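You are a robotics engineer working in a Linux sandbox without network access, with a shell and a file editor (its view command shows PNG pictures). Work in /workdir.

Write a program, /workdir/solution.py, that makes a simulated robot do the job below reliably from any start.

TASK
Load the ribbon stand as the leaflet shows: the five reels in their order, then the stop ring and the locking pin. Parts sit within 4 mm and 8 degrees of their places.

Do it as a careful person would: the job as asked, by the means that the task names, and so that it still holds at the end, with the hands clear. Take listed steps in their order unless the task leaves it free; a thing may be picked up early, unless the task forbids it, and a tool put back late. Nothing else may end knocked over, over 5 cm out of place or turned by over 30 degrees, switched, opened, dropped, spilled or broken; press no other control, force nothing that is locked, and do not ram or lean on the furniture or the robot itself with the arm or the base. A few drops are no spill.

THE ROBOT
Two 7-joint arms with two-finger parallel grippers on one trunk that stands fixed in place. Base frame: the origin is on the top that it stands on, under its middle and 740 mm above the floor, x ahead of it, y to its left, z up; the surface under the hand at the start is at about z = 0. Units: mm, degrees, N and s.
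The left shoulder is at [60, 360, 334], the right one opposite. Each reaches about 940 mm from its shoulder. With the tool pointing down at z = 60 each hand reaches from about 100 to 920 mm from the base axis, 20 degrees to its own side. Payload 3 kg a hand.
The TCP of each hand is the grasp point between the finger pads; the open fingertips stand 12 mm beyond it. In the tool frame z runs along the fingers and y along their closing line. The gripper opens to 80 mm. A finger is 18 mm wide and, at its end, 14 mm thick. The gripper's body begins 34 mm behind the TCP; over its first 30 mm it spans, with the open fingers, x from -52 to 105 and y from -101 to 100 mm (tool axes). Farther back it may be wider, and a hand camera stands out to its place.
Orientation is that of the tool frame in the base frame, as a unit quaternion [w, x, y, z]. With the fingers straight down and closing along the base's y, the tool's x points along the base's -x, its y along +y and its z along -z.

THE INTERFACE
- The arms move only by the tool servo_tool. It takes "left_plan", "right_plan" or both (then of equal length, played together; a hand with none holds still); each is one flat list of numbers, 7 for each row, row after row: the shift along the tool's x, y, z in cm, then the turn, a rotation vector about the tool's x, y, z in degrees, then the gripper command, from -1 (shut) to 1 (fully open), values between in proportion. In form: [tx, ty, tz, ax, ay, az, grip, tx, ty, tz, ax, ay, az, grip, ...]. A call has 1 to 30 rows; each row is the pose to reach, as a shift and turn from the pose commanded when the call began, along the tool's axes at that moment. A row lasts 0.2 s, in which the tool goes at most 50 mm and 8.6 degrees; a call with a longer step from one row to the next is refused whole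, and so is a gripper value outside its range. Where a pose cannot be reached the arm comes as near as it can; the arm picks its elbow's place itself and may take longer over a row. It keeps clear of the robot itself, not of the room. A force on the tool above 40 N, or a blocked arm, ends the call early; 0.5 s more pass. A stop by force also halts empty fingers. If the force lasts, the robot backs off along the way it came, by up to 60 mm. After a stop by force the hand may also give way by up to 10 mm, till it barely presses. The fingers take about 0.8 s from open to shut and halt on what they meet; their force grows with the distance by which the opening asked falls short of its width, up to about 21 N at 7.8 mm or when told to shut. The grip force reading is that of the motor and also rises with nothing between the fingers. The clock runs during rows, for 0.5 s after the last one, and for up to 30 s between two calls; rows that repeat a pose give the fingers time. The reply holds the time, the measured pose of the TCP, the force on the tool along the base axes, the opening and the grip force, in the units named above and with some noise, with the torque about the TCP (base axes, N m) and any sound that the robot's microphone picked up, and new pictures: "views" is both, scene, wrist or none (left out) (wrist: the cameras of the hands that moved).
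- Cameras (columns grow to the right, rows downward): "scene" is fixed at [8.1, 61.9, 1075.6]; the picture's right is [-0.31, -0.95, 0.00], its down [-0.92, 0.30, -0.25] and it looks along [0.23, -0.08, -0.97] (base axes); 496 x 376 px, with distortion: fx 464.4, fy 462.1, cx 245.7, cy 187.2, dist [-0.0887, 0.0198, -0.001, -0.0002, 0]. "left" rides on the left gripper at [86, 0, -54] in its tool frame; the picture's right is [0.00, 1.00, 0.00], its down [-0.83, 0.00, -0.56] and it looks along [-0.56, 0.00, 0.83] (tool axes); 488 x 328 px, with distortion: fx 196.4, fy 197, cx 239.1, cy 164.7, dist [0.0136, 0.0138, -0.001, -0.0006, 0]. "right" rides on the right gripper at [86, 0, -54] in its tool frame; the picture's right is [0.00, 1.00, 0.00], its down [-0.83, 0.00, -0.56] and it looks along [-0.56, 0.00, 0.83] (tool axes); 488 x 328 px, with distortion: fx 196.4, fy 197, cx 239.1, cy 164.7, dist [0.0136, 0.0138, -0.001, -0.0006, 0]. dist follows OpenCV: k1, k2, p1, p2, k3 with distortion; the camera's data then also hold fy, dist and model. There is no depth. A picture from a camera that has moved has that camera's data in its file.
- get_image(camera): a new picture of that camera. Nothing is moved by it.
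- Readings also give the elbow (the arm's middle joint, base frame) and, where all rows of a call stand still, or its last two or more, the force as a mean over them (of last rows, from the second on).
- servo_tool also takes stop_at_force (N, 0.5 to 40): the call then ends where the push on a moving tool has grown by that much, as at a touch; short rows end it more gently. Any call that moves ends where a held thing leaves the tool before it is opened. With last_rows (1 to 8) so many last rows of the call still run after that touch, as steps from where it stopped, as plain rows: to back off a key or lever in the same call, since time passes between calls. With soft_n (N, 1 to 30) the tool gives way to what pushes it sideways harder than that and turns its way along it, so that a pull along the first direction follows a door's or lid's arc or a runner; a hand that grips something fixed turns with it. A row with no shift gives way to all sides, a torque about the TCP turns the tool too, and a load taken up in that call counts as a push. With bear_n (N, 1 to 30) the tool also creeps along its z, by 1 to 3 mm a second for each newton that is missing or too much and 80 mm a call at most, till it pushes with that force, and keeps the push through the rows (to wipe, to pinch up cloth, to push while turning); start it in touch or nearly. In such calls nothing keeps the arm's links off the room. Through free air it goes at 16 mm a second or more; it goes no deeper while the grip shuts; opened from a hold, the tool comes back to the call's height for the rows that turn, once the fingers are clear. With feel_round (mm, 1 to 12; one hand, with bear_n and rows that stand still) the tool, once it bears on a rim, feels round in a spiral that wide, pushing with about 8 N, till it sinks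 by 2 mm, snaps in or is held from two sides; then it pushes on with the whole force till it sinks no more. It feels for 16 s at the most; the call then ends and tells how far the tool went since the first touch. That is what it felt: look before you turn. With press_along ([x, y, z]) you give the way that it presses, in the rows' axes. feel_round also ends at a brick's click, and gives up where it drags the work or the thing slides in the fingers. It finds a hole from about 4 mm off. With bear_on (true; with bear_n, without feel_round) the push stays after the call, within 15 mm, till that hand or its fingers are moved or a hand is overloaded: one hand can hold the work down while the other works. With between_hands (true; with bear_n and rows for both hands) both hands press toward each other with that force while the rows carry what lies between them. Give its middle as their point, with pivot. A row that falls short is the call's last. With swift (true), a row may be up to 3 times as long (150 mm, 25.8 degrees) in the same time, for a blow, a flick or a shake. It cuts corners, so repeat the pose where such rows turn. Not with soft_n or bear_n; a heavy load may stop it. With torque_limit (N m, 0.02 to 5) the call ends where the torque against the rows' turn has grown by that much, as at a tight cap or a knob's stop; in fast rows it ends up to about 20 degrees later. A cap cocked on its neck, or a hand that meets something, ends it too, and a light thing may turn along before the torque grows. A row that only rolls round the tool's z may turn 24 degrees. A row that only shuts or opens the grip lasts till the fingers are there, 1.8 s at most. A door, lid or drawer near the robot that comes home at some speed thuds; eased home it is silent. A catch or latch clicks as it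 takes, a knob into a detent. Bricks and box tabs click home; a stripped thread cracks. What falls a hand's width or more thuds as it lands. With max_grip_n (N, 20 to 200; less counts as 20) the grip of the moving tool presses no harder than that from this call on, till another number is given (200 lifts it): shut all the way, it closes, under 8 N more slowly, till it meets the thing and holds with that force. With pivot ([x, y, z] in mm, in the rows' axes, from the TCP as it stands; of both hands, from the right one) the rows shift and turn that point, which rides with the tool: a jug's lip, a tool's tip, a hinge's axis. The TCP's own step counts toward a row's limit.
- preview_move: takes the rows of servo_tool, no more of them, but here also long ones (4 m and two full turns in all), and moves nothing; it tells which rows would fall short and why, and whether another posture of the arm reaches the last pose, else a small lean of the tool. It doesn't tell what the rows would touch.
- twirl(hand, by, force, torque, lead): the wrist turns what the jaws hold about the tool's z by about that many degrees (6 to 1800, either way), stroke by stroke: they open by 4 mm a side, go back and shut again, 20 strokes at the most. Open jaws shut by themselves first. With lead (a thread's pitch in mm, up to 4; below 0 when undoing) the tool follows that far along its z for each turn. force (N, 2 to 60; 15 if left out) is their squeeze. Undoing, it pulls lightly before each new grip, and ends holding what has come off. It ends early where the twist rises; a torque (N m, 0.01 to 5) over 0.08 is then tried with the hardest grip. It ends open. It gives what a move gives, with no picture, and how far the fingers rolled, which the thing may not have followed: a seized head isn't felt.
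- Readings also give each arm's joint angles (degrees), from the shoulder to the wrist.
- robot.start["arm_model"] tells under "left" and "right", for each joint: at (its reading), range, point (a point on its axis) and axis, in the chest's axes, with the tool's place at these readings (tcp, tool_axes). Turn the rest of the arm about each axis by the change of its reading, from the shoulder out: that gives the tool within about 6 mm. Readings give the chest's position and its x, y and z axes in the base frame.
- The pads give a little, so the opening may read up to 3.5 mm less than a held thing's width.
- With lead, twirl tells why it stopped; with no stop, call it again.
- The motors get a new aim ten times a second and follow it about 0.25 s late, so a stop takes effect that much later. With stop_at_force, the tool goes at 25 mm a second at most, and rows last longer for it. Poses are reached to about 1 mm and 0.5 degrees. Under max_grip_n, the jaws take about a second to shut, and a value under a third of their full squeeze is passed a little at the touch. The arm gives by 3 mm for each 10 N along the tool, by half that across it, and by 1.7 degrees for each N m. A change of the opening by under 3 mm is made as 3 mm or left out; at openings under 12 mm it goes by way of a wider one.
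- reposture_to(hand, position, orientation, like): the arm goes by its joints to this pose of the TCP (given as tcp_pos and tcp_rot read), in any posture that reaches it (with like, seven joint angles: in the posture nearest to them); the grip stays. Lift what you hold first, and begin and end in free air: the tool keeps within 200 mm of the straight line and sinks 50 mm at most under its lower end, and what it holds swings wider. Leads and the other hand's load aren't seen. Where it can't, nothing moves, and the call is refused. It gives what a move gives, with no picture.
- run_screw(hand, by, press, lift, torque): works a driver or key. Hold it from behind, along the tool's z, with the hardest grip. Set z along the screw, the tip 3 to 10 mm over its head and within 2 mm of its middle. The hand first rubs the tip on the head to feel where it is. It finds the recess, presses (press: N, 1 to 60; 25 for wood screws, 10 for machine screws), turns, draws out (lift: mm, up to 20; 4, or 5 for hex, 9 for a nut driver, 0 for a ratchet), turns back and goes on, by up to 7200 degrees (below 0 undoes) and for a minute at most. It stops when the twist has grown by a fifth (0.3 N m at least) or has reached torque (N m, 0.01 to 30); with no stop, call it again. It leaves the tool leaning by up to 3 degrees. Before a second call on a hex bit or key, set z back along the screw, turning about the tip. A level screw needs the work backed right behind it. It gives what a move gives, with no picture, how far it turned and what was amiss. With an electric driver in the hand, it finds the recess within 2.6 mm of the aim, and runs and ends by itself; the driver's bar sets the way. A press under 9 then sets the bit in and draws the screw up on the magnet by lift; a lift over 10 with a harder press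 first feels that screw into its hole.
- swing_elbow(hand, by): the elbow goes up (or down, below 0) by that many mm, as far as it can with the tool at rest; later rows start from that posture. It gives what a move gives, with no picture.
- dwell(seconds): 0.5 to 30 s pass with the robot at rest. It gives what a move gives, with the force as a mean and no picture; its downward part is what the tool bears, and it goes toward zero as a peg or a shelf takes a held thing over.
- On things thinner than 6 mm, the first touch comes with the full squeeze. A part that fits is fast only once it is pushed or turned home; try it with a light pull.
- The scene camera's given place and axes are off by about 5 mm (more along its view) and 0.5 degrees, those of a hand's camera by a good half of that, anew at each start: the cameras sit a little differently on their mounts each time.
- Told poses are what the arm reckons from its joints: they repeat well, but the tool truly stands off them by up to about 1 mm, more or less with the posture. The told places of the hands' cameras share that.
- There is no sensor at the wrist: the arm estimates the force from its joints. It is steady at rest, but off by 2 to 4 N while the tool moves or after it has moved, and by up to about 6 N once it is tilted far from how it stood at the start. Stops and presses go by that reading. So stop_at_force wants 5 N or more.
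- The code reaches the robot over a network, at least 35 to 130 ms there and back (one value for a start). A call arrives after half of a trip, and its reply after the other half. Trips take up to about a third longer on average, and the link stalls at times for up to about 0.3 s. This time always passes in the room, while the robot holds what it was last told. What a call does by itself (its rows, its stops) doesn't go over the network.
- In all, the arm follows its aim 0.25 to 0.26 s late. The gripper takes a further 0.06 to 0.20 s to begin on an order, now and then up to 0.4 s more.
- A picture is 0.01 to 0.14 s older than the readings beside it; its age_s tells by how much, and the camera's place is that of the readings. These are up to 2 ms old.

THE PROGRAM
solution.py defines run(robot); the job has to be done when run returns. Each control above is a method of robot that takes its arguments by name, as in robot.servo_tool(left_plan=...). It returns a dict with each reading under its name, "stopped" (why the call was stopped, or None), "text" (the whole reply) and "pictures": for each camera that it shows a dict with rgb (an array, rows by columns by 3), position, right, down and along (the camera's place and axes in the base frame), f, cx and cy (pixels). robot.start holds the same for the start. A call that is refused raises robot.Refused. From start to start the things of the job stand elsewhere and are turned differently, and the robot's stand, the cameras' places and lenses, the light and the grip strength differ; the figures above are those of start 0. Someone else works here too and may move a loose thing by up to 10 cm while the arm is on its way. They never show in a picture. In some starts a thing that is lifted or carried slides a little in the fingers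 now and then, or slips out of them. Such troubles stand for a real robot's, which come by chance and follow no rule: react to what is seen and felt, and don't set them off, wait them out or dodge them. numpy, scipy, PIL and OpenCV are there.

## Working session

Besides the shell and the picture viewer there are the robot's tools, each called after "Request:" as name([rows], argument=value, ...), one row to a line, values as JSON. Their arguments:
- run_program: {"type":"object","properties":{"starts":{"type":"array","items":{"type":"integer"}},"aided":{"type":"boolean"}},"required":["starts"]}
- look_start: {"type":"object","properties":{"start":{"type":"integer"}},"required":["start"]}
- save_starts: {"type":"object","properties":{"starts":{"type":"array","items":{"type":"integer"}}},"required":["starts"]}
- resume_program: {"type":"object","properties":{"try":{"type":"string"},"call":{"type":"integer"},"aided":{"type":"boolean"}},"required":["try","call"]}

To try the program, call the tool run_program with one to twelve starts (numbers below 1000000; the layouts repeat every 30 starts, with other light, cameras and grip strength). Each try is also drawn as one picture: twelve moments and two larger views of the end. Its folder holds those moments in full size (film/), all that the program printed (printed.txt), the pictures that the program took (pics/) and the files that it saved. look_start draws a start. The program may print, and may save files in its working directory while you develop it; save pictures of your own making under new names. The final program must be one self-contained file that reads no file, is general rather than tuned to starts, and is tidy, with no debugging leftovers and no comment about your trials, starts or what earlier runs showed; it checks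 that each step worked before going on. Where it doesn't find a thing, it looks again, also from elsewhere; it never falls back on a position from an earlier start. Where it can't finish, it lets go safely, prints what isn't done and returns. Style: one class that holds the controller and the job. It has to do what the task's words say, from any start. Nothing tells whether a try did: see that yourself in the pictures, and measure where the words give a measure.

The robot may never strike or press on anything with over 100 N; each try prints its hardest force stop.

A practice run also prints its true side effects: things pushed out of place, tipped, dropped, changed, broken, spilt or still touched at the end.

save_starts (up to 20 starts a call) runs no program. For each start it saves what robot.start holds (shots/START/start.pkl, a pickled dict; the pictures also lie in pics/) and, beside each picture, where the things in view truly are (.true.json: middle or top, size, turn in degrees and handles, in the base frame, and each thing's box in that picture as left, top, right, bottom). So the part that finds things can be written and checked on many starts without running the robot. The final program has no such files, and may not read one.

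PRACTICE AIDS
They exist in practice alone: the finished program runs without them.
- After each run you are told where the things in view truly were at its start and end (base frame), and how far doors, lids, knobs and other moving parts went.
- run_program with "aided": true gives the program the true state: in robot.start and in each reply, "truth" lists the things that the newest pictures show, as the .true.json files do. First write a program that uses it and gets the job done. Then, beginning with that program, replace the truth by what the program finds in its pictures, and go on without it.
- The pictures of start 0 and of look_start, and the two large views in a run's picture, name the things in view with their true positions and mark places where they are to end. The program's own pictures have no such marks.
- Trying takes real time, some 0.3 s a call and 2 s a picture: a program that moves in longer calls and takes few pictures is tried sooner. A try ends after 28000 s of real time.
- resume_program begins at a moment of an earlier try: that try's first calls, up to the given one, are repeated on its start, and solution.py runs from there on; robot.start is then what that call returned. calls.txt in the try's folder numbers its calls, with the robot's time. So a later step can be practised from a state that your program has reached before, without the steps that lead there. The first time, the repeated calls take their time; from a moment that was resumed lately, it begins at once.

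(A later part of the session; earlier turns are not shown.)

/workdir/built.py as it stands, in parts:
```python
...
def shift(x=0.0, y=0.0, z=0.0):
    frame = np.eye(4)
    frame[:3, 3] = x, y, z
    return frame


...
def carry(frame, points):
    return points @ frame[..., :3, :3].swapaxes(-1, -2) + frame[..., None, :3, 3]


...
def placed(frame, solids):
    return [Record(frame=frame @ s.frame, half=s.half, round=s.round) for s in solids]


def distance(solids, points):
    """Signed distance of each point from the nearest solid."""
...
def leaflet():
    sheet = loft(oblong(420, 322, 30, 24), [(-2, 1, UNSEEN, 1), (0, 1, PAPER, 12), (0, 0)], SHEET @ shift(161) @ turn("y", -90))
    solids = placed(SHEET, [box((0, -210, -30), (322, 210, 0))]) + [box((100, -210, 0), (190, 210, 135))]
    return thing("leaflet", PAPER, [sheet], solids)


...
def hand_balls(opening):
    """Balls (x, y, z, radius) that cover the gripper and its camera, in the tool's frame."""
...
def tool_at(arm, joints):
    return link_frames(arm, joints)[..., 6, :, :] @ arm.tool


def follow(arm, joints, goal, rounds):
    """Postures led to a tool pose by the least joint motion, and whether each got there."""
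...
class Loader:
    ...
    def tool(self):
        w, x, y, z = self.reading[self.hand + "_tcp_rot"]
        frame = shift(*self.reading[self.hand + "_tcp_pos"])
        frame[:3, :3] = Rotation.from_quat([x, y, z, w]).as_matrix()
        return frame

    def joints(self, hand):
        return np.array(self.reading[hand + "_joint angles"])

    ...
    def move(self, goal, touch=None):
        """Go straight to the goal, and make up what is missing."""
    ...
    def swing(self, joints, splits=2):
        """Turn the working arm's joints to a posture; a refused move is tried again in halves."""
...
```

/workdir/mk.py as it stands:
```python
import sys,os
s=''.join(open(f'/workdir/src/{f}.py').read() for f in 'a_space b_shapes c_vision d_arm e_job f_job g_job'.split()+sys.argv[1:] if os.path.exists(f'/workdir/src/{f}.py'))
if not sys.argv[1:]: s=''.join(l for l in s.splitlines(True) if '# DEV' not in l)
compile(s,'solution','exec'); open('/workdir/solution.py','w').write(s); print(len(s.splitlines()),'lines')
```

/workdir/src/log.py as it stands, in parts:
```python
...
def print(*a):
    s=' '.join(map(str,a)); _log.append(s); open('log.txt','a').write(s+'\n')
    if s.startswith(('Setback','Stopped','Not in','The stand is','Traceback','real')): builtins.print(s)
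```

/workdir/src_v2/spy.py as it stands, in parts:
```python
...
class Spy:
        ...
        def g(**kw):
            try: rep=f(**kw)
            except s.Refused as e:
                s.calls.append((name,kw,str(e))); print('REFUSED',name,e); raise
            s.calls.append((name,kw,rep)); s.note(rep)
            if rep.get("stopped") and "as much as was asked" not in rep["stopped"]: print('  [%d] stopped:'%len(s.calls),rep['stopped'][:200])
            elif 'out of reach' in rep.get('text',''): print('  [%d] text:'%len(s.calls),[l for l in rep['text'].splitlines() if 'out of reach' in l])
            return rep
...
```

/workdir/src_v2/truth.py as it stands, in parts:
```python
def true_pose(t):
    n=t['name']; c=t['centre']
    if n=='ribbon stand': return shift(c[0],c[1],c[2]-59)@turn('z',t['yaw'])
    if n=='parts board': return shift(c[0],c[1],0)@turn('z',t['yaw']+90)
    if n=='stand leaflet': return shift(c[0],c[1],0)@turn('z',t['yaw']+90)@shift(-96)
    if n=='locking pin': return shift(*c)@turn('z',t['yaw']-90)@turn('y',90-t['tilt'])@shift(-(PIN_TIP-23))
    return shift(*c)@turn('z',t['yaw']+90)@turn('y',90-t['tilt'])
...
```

View /workdir/v/wrist_a.png

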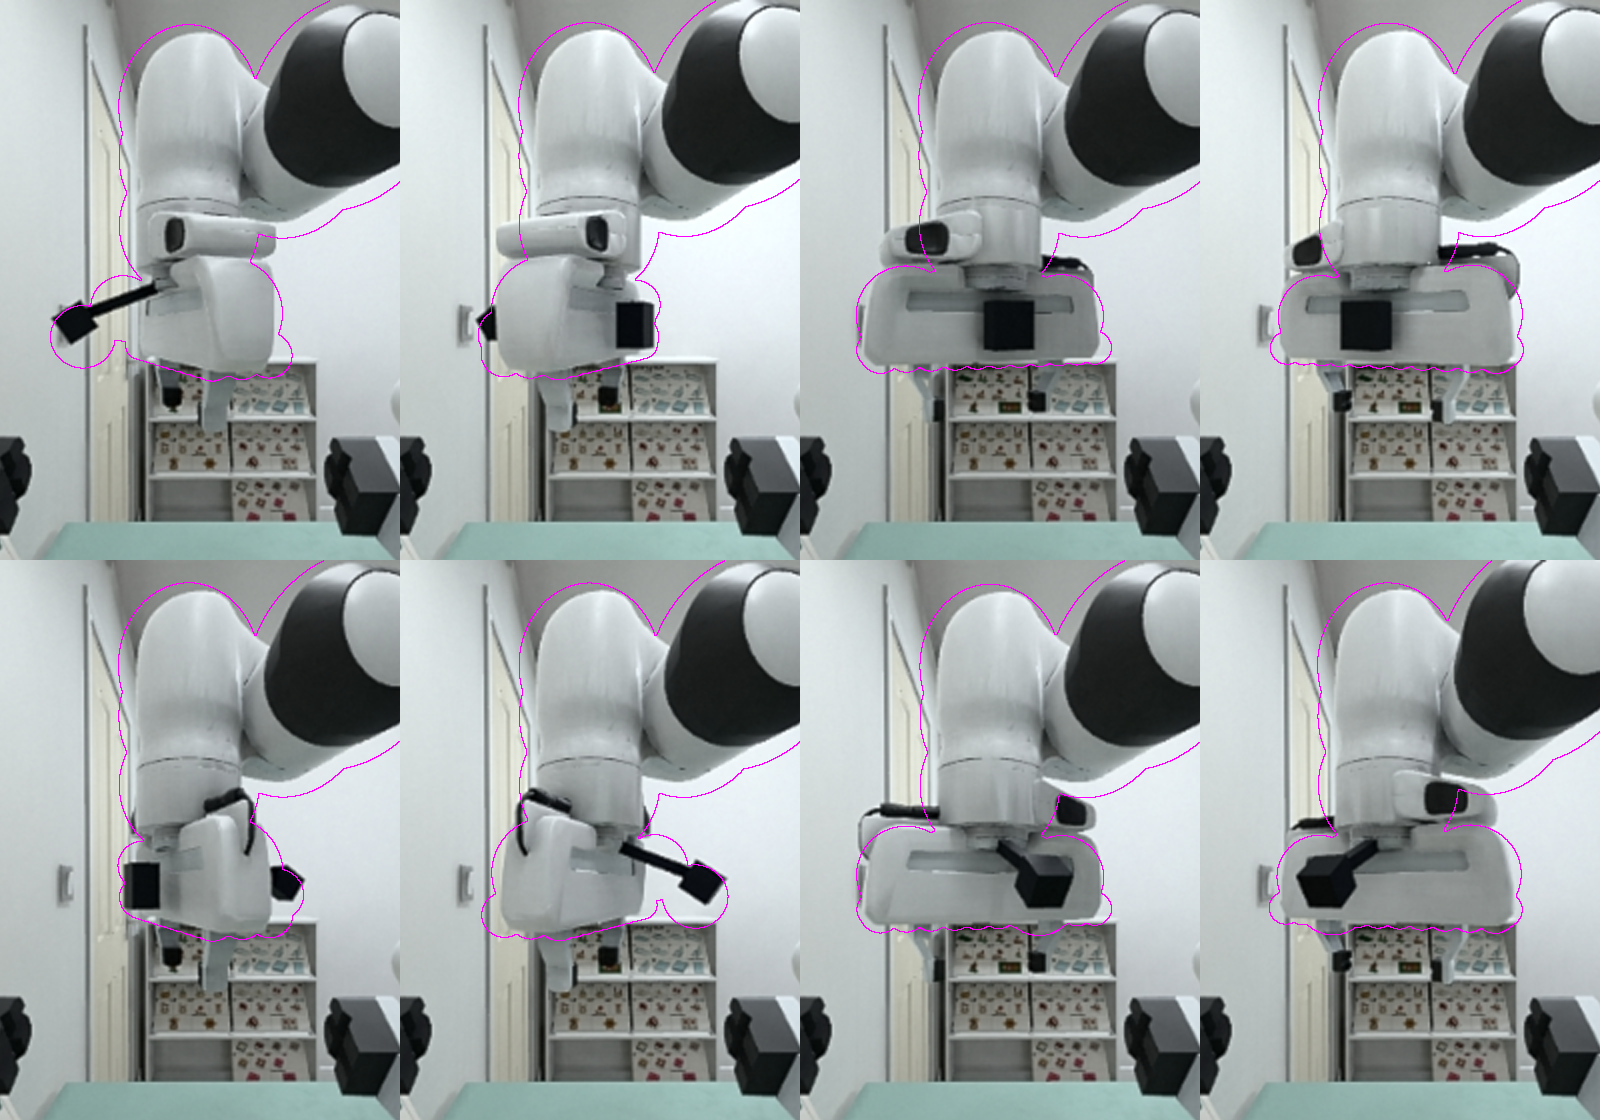

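View /workdir/v/wrist_b.png

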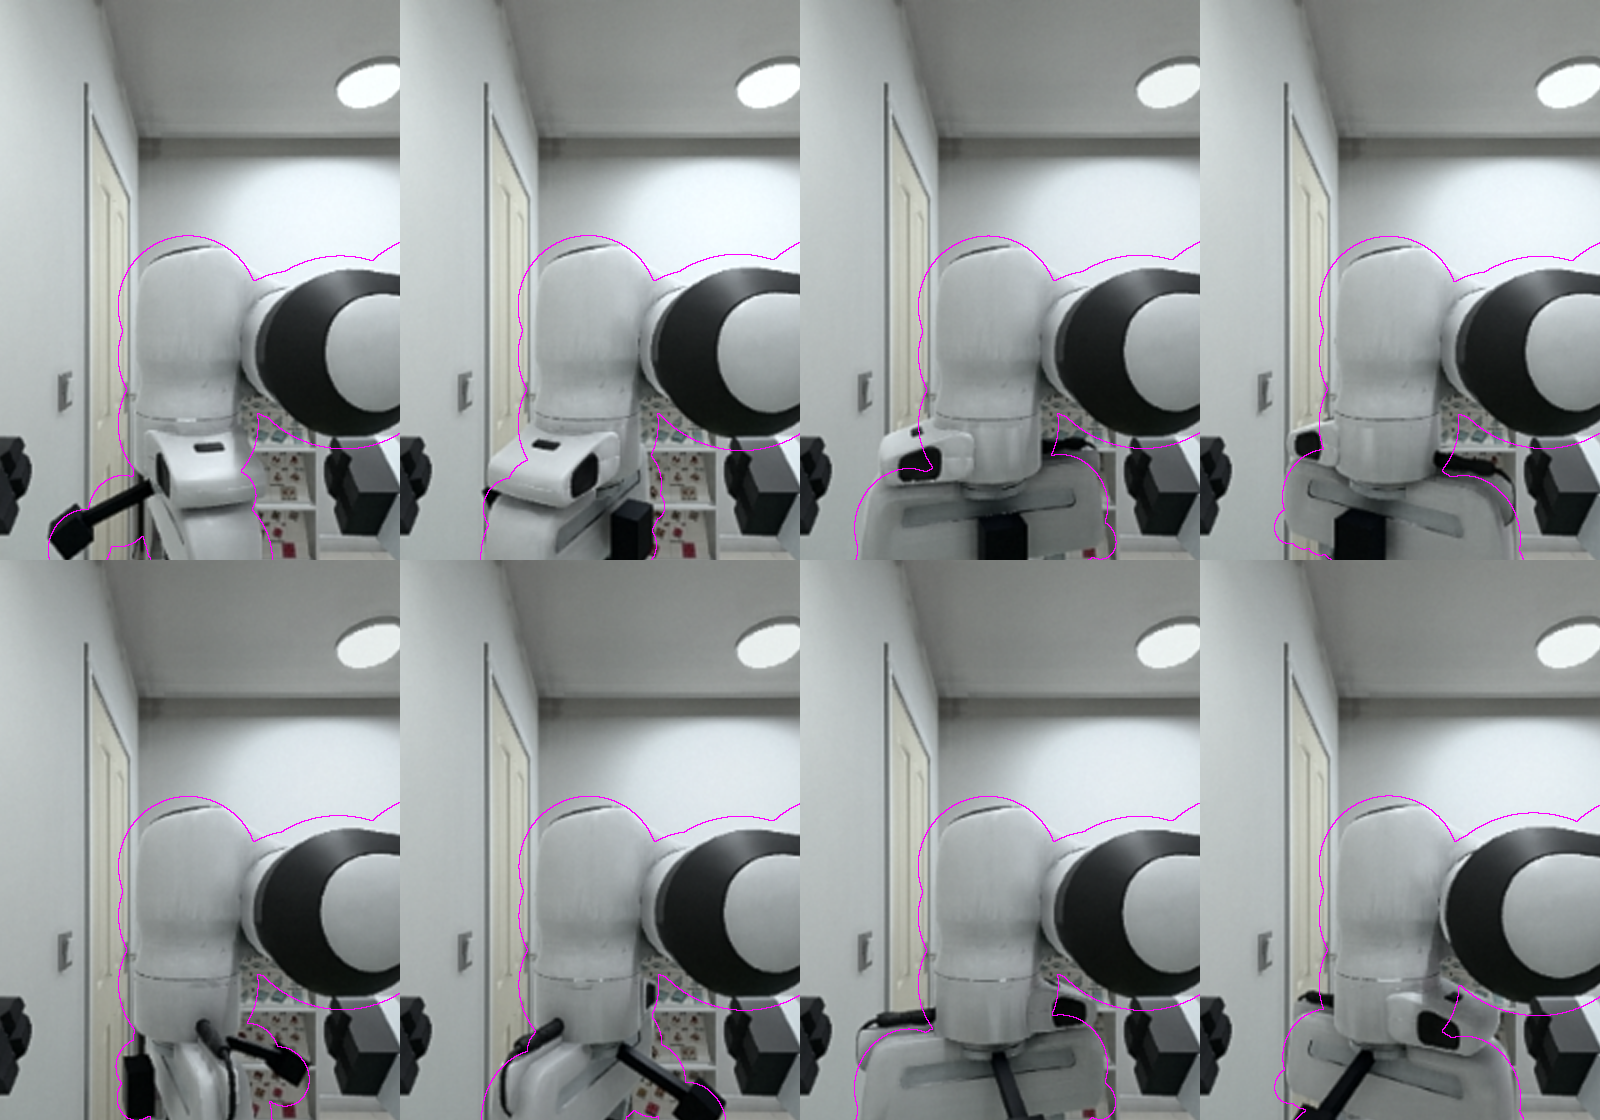

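```bash
cd /workdir; cat > src/x9.py <<'E'


def run(robot):
    import pickle
    np.set_printoptions(suppress=True,linewidth=200,precision=1)
    L=Loader.__new__(Loader); vars(L).update(pickle.load(open('/workdir/runs/033_start126/states.pkl','rb'))[80]); L.robot=robot
    L.reading=robot.start; L.load=None; arm=L.arms['right']
    a=L.joints('right'); b=np.array([28.2,21.5,12.4,110.2,-21.1,52.9,-37.3])
    def away(j,d): return follow(arm,j[None],shift(-0.7*d,0,0.7*d)@tool_at(arm,j),8)[0][0]
    def leaf():
        return [t for t in robot.get_image(camera='right')['truth'] if 'leaflet' in t['name']][0]
    j=a+(b-a)*0.8
    L.swing(away(a,60)); L.swing(away(j,60)); T=tool_at(arm,j)
    for d in range(24,-40,-4):
        L.move(shift(-0.7*d,0,0.7*d)@T,touch=20); t=leaf()
        c=carry(L.tool(),hand_balls(55)[:,:3]); g=distance(placed(true_pose(t),L.leaflet.solids),c)-hand_balls(55)[:,3]
        print(d,L.tool()[:3,3],t['centre'],t['yaw'],t['tilt'],'gap %.1f'%g.min(),L.reading['right_ft_force'])
        if t['centre'][0]>620: break
E
python3 mk.py truth x9
```

```text
1509 lines
```

Request:
resume_program(try="033_start126", call=79, aided=true)

```text
start 126: the program crashed; ended at 226 s after 27 calls; force stops 0; side effects: ribbons red is still touched; ribbons leaflet is still touched; picture: runs/039_start126/film.png
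truly, at the start (base frame, mm): ribbon stand middle [313.0, -93.0, 59.0], turned 167.0 degrees; red ribbon reel middle [434.0, -380.0, 39.0], turned -176.0 degrees; gold ribbon reel middle [297.0, 120.0, 39.0], turned -180.0 degrees; green ribbon reel middle [343.0, -296.0, 39.0], turned -176.0 degrees; pink ribbon reel middle [387.0, 210.0, 39.0], turned -180.0 degrees; blue ribbon reel middle [265.0, -392.0, 39.0], turned -176.0 degrees; stop ring middle [212.0, 119.0, 30.0], turned -180.0 degrees; locking pin middle [370.0, 38.0, 10.0], turned -94.0 degrees; stand leaflet middle [615.0, -94.0, 133.0], turned -90.0 degrees; parts board middle [302.0, 170.0, 8.0], turned -90.0 degrees
truly, at the end (base frame, mm): ribbon stand middle [313.0, -93.0, 59.0], turned 167.0 degrees; red ribbon reel middle [606.0, -102.0, 221.0], turned 131.0 degrees; gold ribbon reel middle [297.0, 120.0, 39.0], turned -180.0 degrees; green ribbon reel middle [343.0, -296.0, 39.0], turned -176.0 degrees; pink ribbon reel middle [387.0, 210.0, 39.0], turned -180.0 degrees; blue ribbon reel middle [265.0, -392.0, 39.0], turned -176.0 degrees; stop ring middle [212.0, 119.0, 30.0], turned -180.0 degrees; locking pin middle [370.0, 38.0, 10.0], turned -94.0 degrees; stand leaflet middle [621.0, -91.0, 133.0], turned -90.0 degrees; parts board middle [346.0, -341.0, 8.0], turned -86.0 degrees
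24 [574.3 -99.4 254.4] [617.0, -91.0, 133.0] -90.0 0 gap 42.8 [2.3, 0.3, -1.1]
20 [ 577.6 -101.1  251.8] [617.0, -91.0, 133.0] -90.0 0 gap 38.0 [-0.1, -1.2, 0.4]
16 [ 579.3 -100.5  250. ] [617.0, -91.0, 133.0] -90.0 0 gap 36.2 [-1.7, 0.3, -0.5]
12 [ 583.2 -101.6  245.7] [617.0, -91.0, 133.0] -90.0 0 gap 30.1 [-0.4, 0.5, -0.6]
8 [585.3 -99.3 244.3] [617.0, -91.0, 133.0] -90.0 0 gap 28.1 [-1.4, -0.6, -0.3]
4 [ 588.3 -101.9  240.9] [617.0, -91.0, 133.0] -90.0 0 gap 23.1 [0.1, 0.2, -0.6]
0 [ 591.7 -100.5  238.4] [617.0, -91.0, 133.0] -90.0 0 gap 18.9 [-0.1, -0.2, -0.1]
-4 [ 593.  -100.8  235.1] [617.0, -91.0, 133.0] -90.0 0 gap 16.0 [1.1, 0.1, -0.6]
-8 [ 597.8 -100.6  232.3] [617.0, -91.0, 133.0] -90.0 0 gap 10.3 [0.2, -0.1, -1.6]
-12 [ 599.  -100.6  229.9] [617.0, -91.0, 133.0] -90.0 0 gap 8.1 [-0.9, 1.1, -0.2]
-16 [ 602.8 -100.4  228.7] [618.0, -91.0, 133.0] -90.0 0 gap 5.5 [-1.0, 0.8, 1.8]
Traceback (most recent call last):
  File "solution.py", line 1506, in run
    L.move(shift(-0.7*d,0,0.7*d)@T,touch=20); t=leaf()
    ~~~~~~^^^^^^^^^^^^^^^^^^^^^^^^^^^^^^^^^^
  File "solution.py", line 746, in move
    raise RuntimeError("the hand fell short of its goal")
RuntimeError: the hand fell short of its goal
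```

```bash
cd /workdir && ls && wc -l src/*.py && cat mk.py && cat src/a_space.py src/b_shapes.py
```

```text
base.py
built.py
bundle.pkl
bundle.py
c1.py
c2.py
cams.pkl
colours.npy
d1.py
d2.py
d3.py
d4.py
d5.py
d6.py
devlib.py
ed.py
ex1.py
ex2.py
ex3.py
f1.txt
f2.txt
feas.py
g0.py
k0.py
lg.sh
m1.py
m2.py
m3.py
mc1.py
mc2.py
mc3.py
mc4.py
mc5.py
mk.py
mont.py
ortho.py
p1.py
p2.py
p3.py
p4.py
p5.py
p6.py
pics
probe.txt
q1.py
q2.py
q3.py
q4.py
q5.py
q6.py
q7.py
q8.py
r1.py
r2.py
r3.py
r4.py
r5.py
r6.py
r7.py
r8.py
resume.txt
runs
s1.py
s2.py
s3.py
s4.py
s5.py
s6.py
s7.py
s8.py
shots
solution.py
src
src_bak27
src_bak31
src_old
src_v2
start0
t1.py
t10.py
t2.py
t3.py
t4.py
t5.py
t6.py
t7.py
t8.py
t9.py
truth30.pkl
u1.py
u2.py
u3.py
u4.py
u5.py
u6.py
u7.py
u8.py
u9.py
v
w1.py
w2.py
w3.py
w4.py
w5.py
w6.py
w7.py
  129 src/a_space.py
  131 src/b_shapes.py
  257 src/c_vision.py
  140 src/d_arm.py
  422 src/e_job.py
  172 src/f_job.py
  231 src/g_job.py
   61 src/log.py
   14 src/resume.py
   30 src/spy.py
    9 src/truth.py
   12 src/x1.py
   32 src/x2.py
   20 src/x3.py
   23 src/x4.py
   31 src/x5.py
   13 src/x6.py
   19 src/x7.py
   21 src/x8.py
   18 src/x9.py
 1785 total
import sys,os
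s=''.join(open(f'/workdir/src/{f}.py').read() for f in 'a_space b_shapes c_vision d_arm e_job f_job g_job'.split()+sys.argv[1:] if os.path.exists(f'/workdir/src/{f}.py'))
if not sys.argv[1:]: s=''.join(l for l in s.splitlines(True) if '# DEV' not in l)
compile(s,'solution','exec'); open('/workdir/solution.py','w').write(s); print(len(s.splitlines()),'lines')
"""Load the ribbon stand: five reels in the leaflet's order, the stop ring, the locking pin.

The hand cameras find each thing by fitting a model of it to colours and edges. Grips and
arm postures are chosen against a model of the room. Units are mm, degrees and N.
"""
import itertools
from types import SimpleNamespace as Record

import cv2
import numpy as np
from scipy.spatial.transform import Rotation

inv = np.linalg.inv
norm = np.linalg.norm


# ---------------------------------------------------------------- frames and solids

def nudge(step):
    """The frame(s) for a shift and a rotation vector, six numbers each."""
    step = np.asarray(step, float)
    frame = np.zeros(step.shape[:-1] + (4, 4))
    spin = Rotation.from_rotvec(step[..., 3:].reshape(-1, 3), degrees=True)
    frame[..., :3, :3] = spin.as_matrix().reshape(step.shape[:-1] + (3, 3))
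    frame[..., :3, 3] = step[..., :3]
    frame[..., 3, 3] = 1
    return frame


def step_between(start, end):
    """The shift and rotation vector from start to end, in the axes of start."""
    frame = inv(start) @ end
    spin = Rotation.from_matrix(frame[..., :3, :3].reshape(-1, 3, 3)).as_rotvec(degrees=True)
    return np.concatenate([frame[..., :3, 3], spin.reshape(frame.shape[:-2] + (3,))], -1)


def shift(x=0.0, y=0.0, z=0.0):
    frame = np.eye(4)
    frame[:3, 3] = x, y, z
    return frame


def turn(axis, degrees):
    frame = np.eye(4)
    i, j = {"x": (1, 2), "y": (2, 0), "z": (0, 1)}[axis]
    c, s = np.cos(np.radians(degrees)), np.sin(np.radians(degrees))
    frame[i, i], frame[i, j], frame[j, i], frame[j, j] = c, -s, s, c
    return frame


def carry(frame, points):
    return points @ frame[..., :3, :3].swapaxes(-1, -2) + frame[..., None, :3, 3]


def heading(frame):
    return np.degrees(np.arctan2(frame[1, 0], frame[0, 0]))


def levelled(frame):
    """The frame rolled about its x until its y is level."""
    rise = np.degrees(np.arcsin(np.clip(frame[2, 0], -1, 1)))
    return shift(*frame[:3, 3]) @ turn("z", heading(frame)) @ turn("y", -rise)


def grounded(frame):
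    """The frame set flat on the table."""
    return shift(*frame[:2, 3]) @ turn("z", heading(frame))


def aimed(frame, axis):
    """The frame turned the shortest way until its x lies along the axis."""
    old, new = frame[:3, 0], np.divide(axis, norm(axis))
    normal = np.cross(old, new)
    angle = np.degrees(np.arctan2(norm(normal), old @ new))
    return frame @ nudge(np.r_[0, 0, 0, normal @ frame[:3, :3] * angle / max(norm(normal), 1e-9)])


def raised(frame, height):
    return shift(z=max(0.0, height - frame[2, 3])) @ frame


def box(low, high):
    low, high = np.array(low, float), np.array(high, float)
    return Record(frame=shift(*(low + high) / 2), half=(high - low) / 2, round=False)


def drum(start, end, radius):
    """A cylinder along x."""
    return Record(frame=shift((start + end) / 2), half=np.array([(end - start) / 2, radius, radius]), round=True)


def placed(frame, solids):
    return [Record(frame=frame @ s.frame, half=s.half, round=s.round) for s in solids]


def distance(solids, points):
    """Signed distance of each point from the nearest solid."""
    nearest = np.full(points.shape[:-1], np.inf)
    for solid in solids:
        x, y, z = np.moveaxis(np.abs((points - solid.frame[:3, 3]) @ solid.frame[:3, :3]), -1, 0)
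        if solid.round:
            over = np.stack([x - solid.half[0], np.hypot(y, z) - solid.half[1]])
        else:
            over = np.stack([x - solid.half[0], y - solid.half[1], z - solid.half[2]])
        outside = np.sqrt((np.maximum(over, 0) ** 2).sum(0))
        nearest = np.minimum(nearest, outside + np.minimum(over.max(0), 0))
    return nearest


def first_hit(solids, eye, rays, shrink=0.0):
    """How many ray lengths from the eye each ray meets a solid."""
    nearest = np.full(rays.shape[:-1], np.inf)
    for solid in solids:
        half = solid.half - shrink
        origin = (eye - solid.frame[:3, 3]) @ solid.frame[:3, :3]
        way = np.moveaxis(rays @ solid.frame[:3, :3], -1, 0) + 1e-9
        middle = [-o / w for o, w in zip(origin, way)]
        span = [h / np.abs(w) for h, w in zip(half, way)]
        if solid.round:
            square = way[1] ** 2 + way[2] ** 2
            mid = -(origin[1] * way[1] + origin[2] * way[2]) / square
            chord = mid ** 2 - (origin[1] ** 2 + origin[2] ** 2 - half[1] ** 2) / square
            middle[1:], span[1:] = [mid], [np.sign(chord) * np.sqrt(np.abs(chord))]
        enter = np.max(np.subtract(middle, span), 0)
        leave = np.min(np.add(middle, span), 0)
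        nearest = np.minimum(nearest, np.where((enter < leave) & (enter > 0), enter, np.inf))
    return nearest


# ---------------------------------------------------------------- the things

RED, GOLD, GREEN, PINK, BLUE, BROWN, BRASS, WOOD, PLY, BLACK, PAPER, WHITE, TABLE, UNSEEN = range(14)
SHADES = {      # hue and its play; least and greatest saturation; least and greatest brightness
    RED: (2, 12, 0.36, 2, 30, 300), GOLD: (43.5, 7.5, 0.44, 2, 55, 300), GREEN: (125, 45, 0.22, 2, 22, 300),
    PINK: (344, 14, 0.17, 0.7, 45, 300), BLUE: (212, 18, 0.18, 2, 30, 300), BROWN: (30, 6, 0.47, 2, 30, 300),
    BRASS: (55, 18, 0.36, 2, 30, 300), WOOD: (35, 6, 0.38, 0.68, 60, 300), PLY: (36, 10, 0.19, 0.4, 70, 300),
    BLACK: (0, 999, -1, 0.33, -50, 95), PAPER: (25, 45, -1, 0.16, 130, 300), WHITE: (0, 999, -1, 0.45, 45, 300),
    TABLE: (138, 32, 0.06, 0.24, 45, 300)}
REELS = {"red": (RED, 26), "gold": (GOLD, 20), "green": (GREEN, 26), "pink": (PINK, 20), "blue": (BLUE, 26)}
POST_FACE, ROD_TIP, CROSS_HOLE = -75.0, 79.2, 64.2      # along the stand, from its middle
ROD_HEIGHT, ROD_RADIUS, BORE = 95.15, 6.15, 6.33
PIN_SHOULDER, PIN_TIP = 25.1, 36.5                      # along the pin, from the middle of its head


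def circle(count=48):
    angles = np.arange(count) * 2 * np.pi / count
    return np.c_[np.cos(angles), np.sin(angles)]


def oblong(width, height, across, upward):
    corners = np.array([[1, -1], [1, 1], [-1, 1], [-1, -1], [1, -1]]) * [width / 2, height / 2]
    counts = (upward, across, upward, across)
    return np.concatenate([np.linspace(a, b, n, endpoint=False) for a, b, n in zip(corners, corners[1:], counts)])


def loft(section, profile, frame=np.eye(4)):
    """Sweep a section along x. A profile row is: x, scale, colour of the next band, its divisions."""
    bands = list(zip(profile, profile[1:]))
    rows = np.vstack([np.linspace(a[:2], b[:2], a[3], endpoint=False) for a, b in bands] + [profile[-1][:2]])
    along = np.broadcast_to(rows[:, None, :1], (len(rows), len(section), 1))
    here = carry(frame, np.concatenate([along, rows[:, None, 1:] * section], -1))
    there = np.roll(here, -1, 1)
    index = np.arange((len(rows) - 1) * len(section)).reshape(-1, len(section))
    return dict(
        centres=((here[:-1] + here[1:] + there[:-1] + there[1:]) / 4).reshape(-1, 3),
        areas=(np.cross(there[:-1] - here[1:], there[1:] - here[:-1]) / 2).reshape(-1, 3),
        colours=np.repeat([a[2] for a, _ in bands for _ in range(a[3])], len(section)),
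        edges=np.vstack([np.stack([here[1:-1], there[1:-1]], 2), np.stack([there[:-1], there[1:]], 2)]).reshape(-1, 2, 3),
        sides=np.vstack([np.stack([index[:-1], index[1:]], 2), np.stack([index, np.roll(index, -1, 1)], 2)]).reshape(-1, 2))


def thing(name, colour, meshes, solids, **facts):
    """A model: faces with outward area vectors, the edges between them, and evenly spread spots."""
    mesh = {key: np.concatenate([m[key] for m in meshes]) for key in meshes[0]}
    firsts = np.cumsum([0] + [len(m["centres"]) for m in meshes])
    mesh["sides"] = np.concatenate([m["sides"] + first for m, first in zip(meshes, firsts)])
    total = np.cumsum(norm(mesh["areas"], axis=1) * (mesh["colours"] != UNSEEN))
    spots = np.searchsorted(total, (np.arange(1, 301) * 0.618034) % 1 * total[-1])
    return Record(name=name, colour=colour, solids=solids, spots=spots, surface=total[-1],
                  pose=None, is_part="width" in facts, on_rod=False, home=False, **mesh, **facts)


def uncovered(item, frame, solids):
    """A model's mesh at this frame, without what the solids cover."""
    centres, areas = carry(frame, item.centres), item.areas @ frame[:3, :3].T
    bare = distance(solids, centres + 2 * areas / (norm(areas, axis=1, keepdims=True) + 1e-9)) > 0
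    kept = bare[item.sides].all(1)
    return dict(centres=centres, areas=areas, colours=np.where(bare, item.colours, UNSEEN),
                edges=carry(frame, item.edges[kept]), sides=item.sides[kept])


def joined(base, part, frame):
    """One model of a thing and a part that sits on it at this frame."""
    added = placed(frame, part.solids)
    whole = thing(base.name, base.colour, [uncovered(base, np.eye(4), added), uncovered(part, frame, base.solids)],
                  base.solids + added)
    whole.pose = base.pose
    return whole


def reel(name):
    colour, width = REELS[name]
    a, b, rim, label = width / 2 + 0.1, width / 2 - 1.55, 27.85, 23.8
    profile = [(a, BORE, UNSEEN, 1), (-a, BORE, WHITE, 2), (-a, 11.95, colour, 3), (-a, label, WHITE, 1), (-a, rim, WHITE, 1),
               (-b, rim, WHITE, 1), (-b, 26.3, colour, 6), (b, 26.3, WHITE, 1), (b, rim, WHITE, 1), (a, rim, WHITE, 1),
               (a, label, colour, 3), (a, 11.95, WHITE, 2), (a, BORE, UNSEEN, 1), (a - 0.01, BORE)]
    solids = [drum(-a, a, 26.4), drum(-a, -b, 28), drum(b, a, 28)]
    return thing(name + " reel", colour, [loft(circle(), profile)], solids, width=width, radius=28.0)


def stop_ring():
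    profile = [(6, BORE, UNSEEN, 1), (-6, BORE, BROWN, 4), (-6, 17, BROWN, 1), (-5, 17.9, BROWN, 4),
               (5, 17.9, BROWN, 1), (6, 17, BROWN, 4), (6, BORE, UNSEEN, 1), (5.99, BORE)]
    return thing("stop ring", BROWN, [loft(circle(), profile)], [drum(-6, 6, 18)], width=12, radius=18.0)


def locking_pin():
    profile = [(-9.5, 0, RED, 2), (-9.5, 5.25, RED, 3), (-5.5, 9.9, RED, 5), (5.5, 9.9, RED, 3), (9.6, 5.55, RED, 1),
               (9.6, 3.87, BRASS, 12), (PIN_SHOULDER, 3.87, BRASS, 1), (PIN_SHOULDER, 2.1, BRASS, 6),
               (PIN_TIP - 2, 2.1, BRASS, 2), (PIN_TIP, 1, BRASS, 1), (PIN_TIP, 0)]
    solids = [drum(-9.5, 9.6, 5.7), drum(-5.5, 5.5, 10), drum(5, PIN_SHOULDER, 3.9), drum(PIN_SHOULDER, PIN_TIP - 1, 2.1)]
    return thing("locking pin", RED, [loft(circle(32), profile)], solids, width=19, radius=10.0)


def ribbon_stand():
    base = loft(oblong(102.8, 12, 14, 1), [(-97.7, 0, BLACK, 3), (-97.7, 1, BLACK, 24), (97.7, 1, BLACK, 3), (97.7, 0)], shift(z=6))
    post = loft(oblong(42, 104, 8, 16), [(-94.4, 0, WOOD, 4), (-94.4, 1, WOOD, 4), (-76.2, 1, WOOD, 4), (-76.2, 0)], shift(z=64))
    rod = loft(circle(), [(POST_FACE + 3, ROD_RADIUS, WOOD, 50), (ROD_TIP - 4.3, ROD_RADIUS, WOOD, 3),
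                          (ROD_TIP, 3.6, WOOD, 1), (ROD_TIP, 0)], shift(z=ROD_HEIGHT))
    hole = loft(circle(24), [(0, 2.6, WOOD, 1), (0, 2.25, UNSEEN, 1), (0, 0)],
                shift(CROSS_HOLE, 0, ROD_HEIGHT + ROD_RADIUS - 0.2) @ turn("y", -90))
    solids = [box((-97.7, -51.5, 0), (97.7, 51.5, 12)), box((-94.4, -21, 0), (-76.2, 21, 116))]
    solids += placed(shift(z=ROD_HEIGHT), [drum(POST_FACE, ROD_TIP - 3, ROD_RADIUS)])
    return thing("stand", BLACK, [base, post, rod, hole], solids)


def parts_board():
    slab = loft(oblong(210, 280, 20, 26), [(0, 0, UNSEEN, 1), (0, 1, PLY, 1), (16, 1, PLY, 12), (16, 0)],
                turn("z", 90) @ turn("y", -90) @ turn("x", 90))
    return thing("board", PLY, [slab], [box((-140, -105, 0), (140, 105, 16))])


SHEET = turn("y", -55)      # in the leaflet's frame: x up the sheet from its lower edge, z out of it


def leaflet():
    sheet = loft(oblong(420, 322, 30, 24), [(-2, 1, UNSEEN, 1), (0, 1, PAPER, 12), (0, 0)], SHEET @ shift(161) @ turn("y", -90))
    solids = placed(SHEET, [box((0, -210, -30), (322, 210, 0))]) + [box((100, -210, 0), (190, 210, 135))]
    return thing("leaflet", PAPER, [sheet], solids)


def finger_pads(opening):
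    """The clear edges of the two black pads in the tool's frame, as a model whose every edge is a contour."""
    lines = [((8.83, 1.5, 9.5), (8.83, 8.3, 9.5), 4), ((8.83, 9.3, 8.2), (8.83, 9.41, -4.6), 8),
             ((6.9, 7.62, -6.21), (-5.5, 7.58, -6.21), 6), ((-7.11, 1.5, -6.21), (-7.11, 6.6, -6.21), 4)]
    chains = [np.linspace(start, end, count + 1) + [0, opening / 2, 0] for start, end, count in lines]
    edges = np.concatenate([np.stack([chain[:-1], chain[1:]], 1) * [1, side, 1] for chain in chains for side in (1, -1)])
    return Record(edges=edges, sides=np.tile([0, 1], (len(edges), 1)), centres=np.zeros((2, 3)),
                  areas=np.array([[1, 0, 0], [-1, 0, 0]]), colours=np.array([BLACK, BLACK]), solids=[])
```

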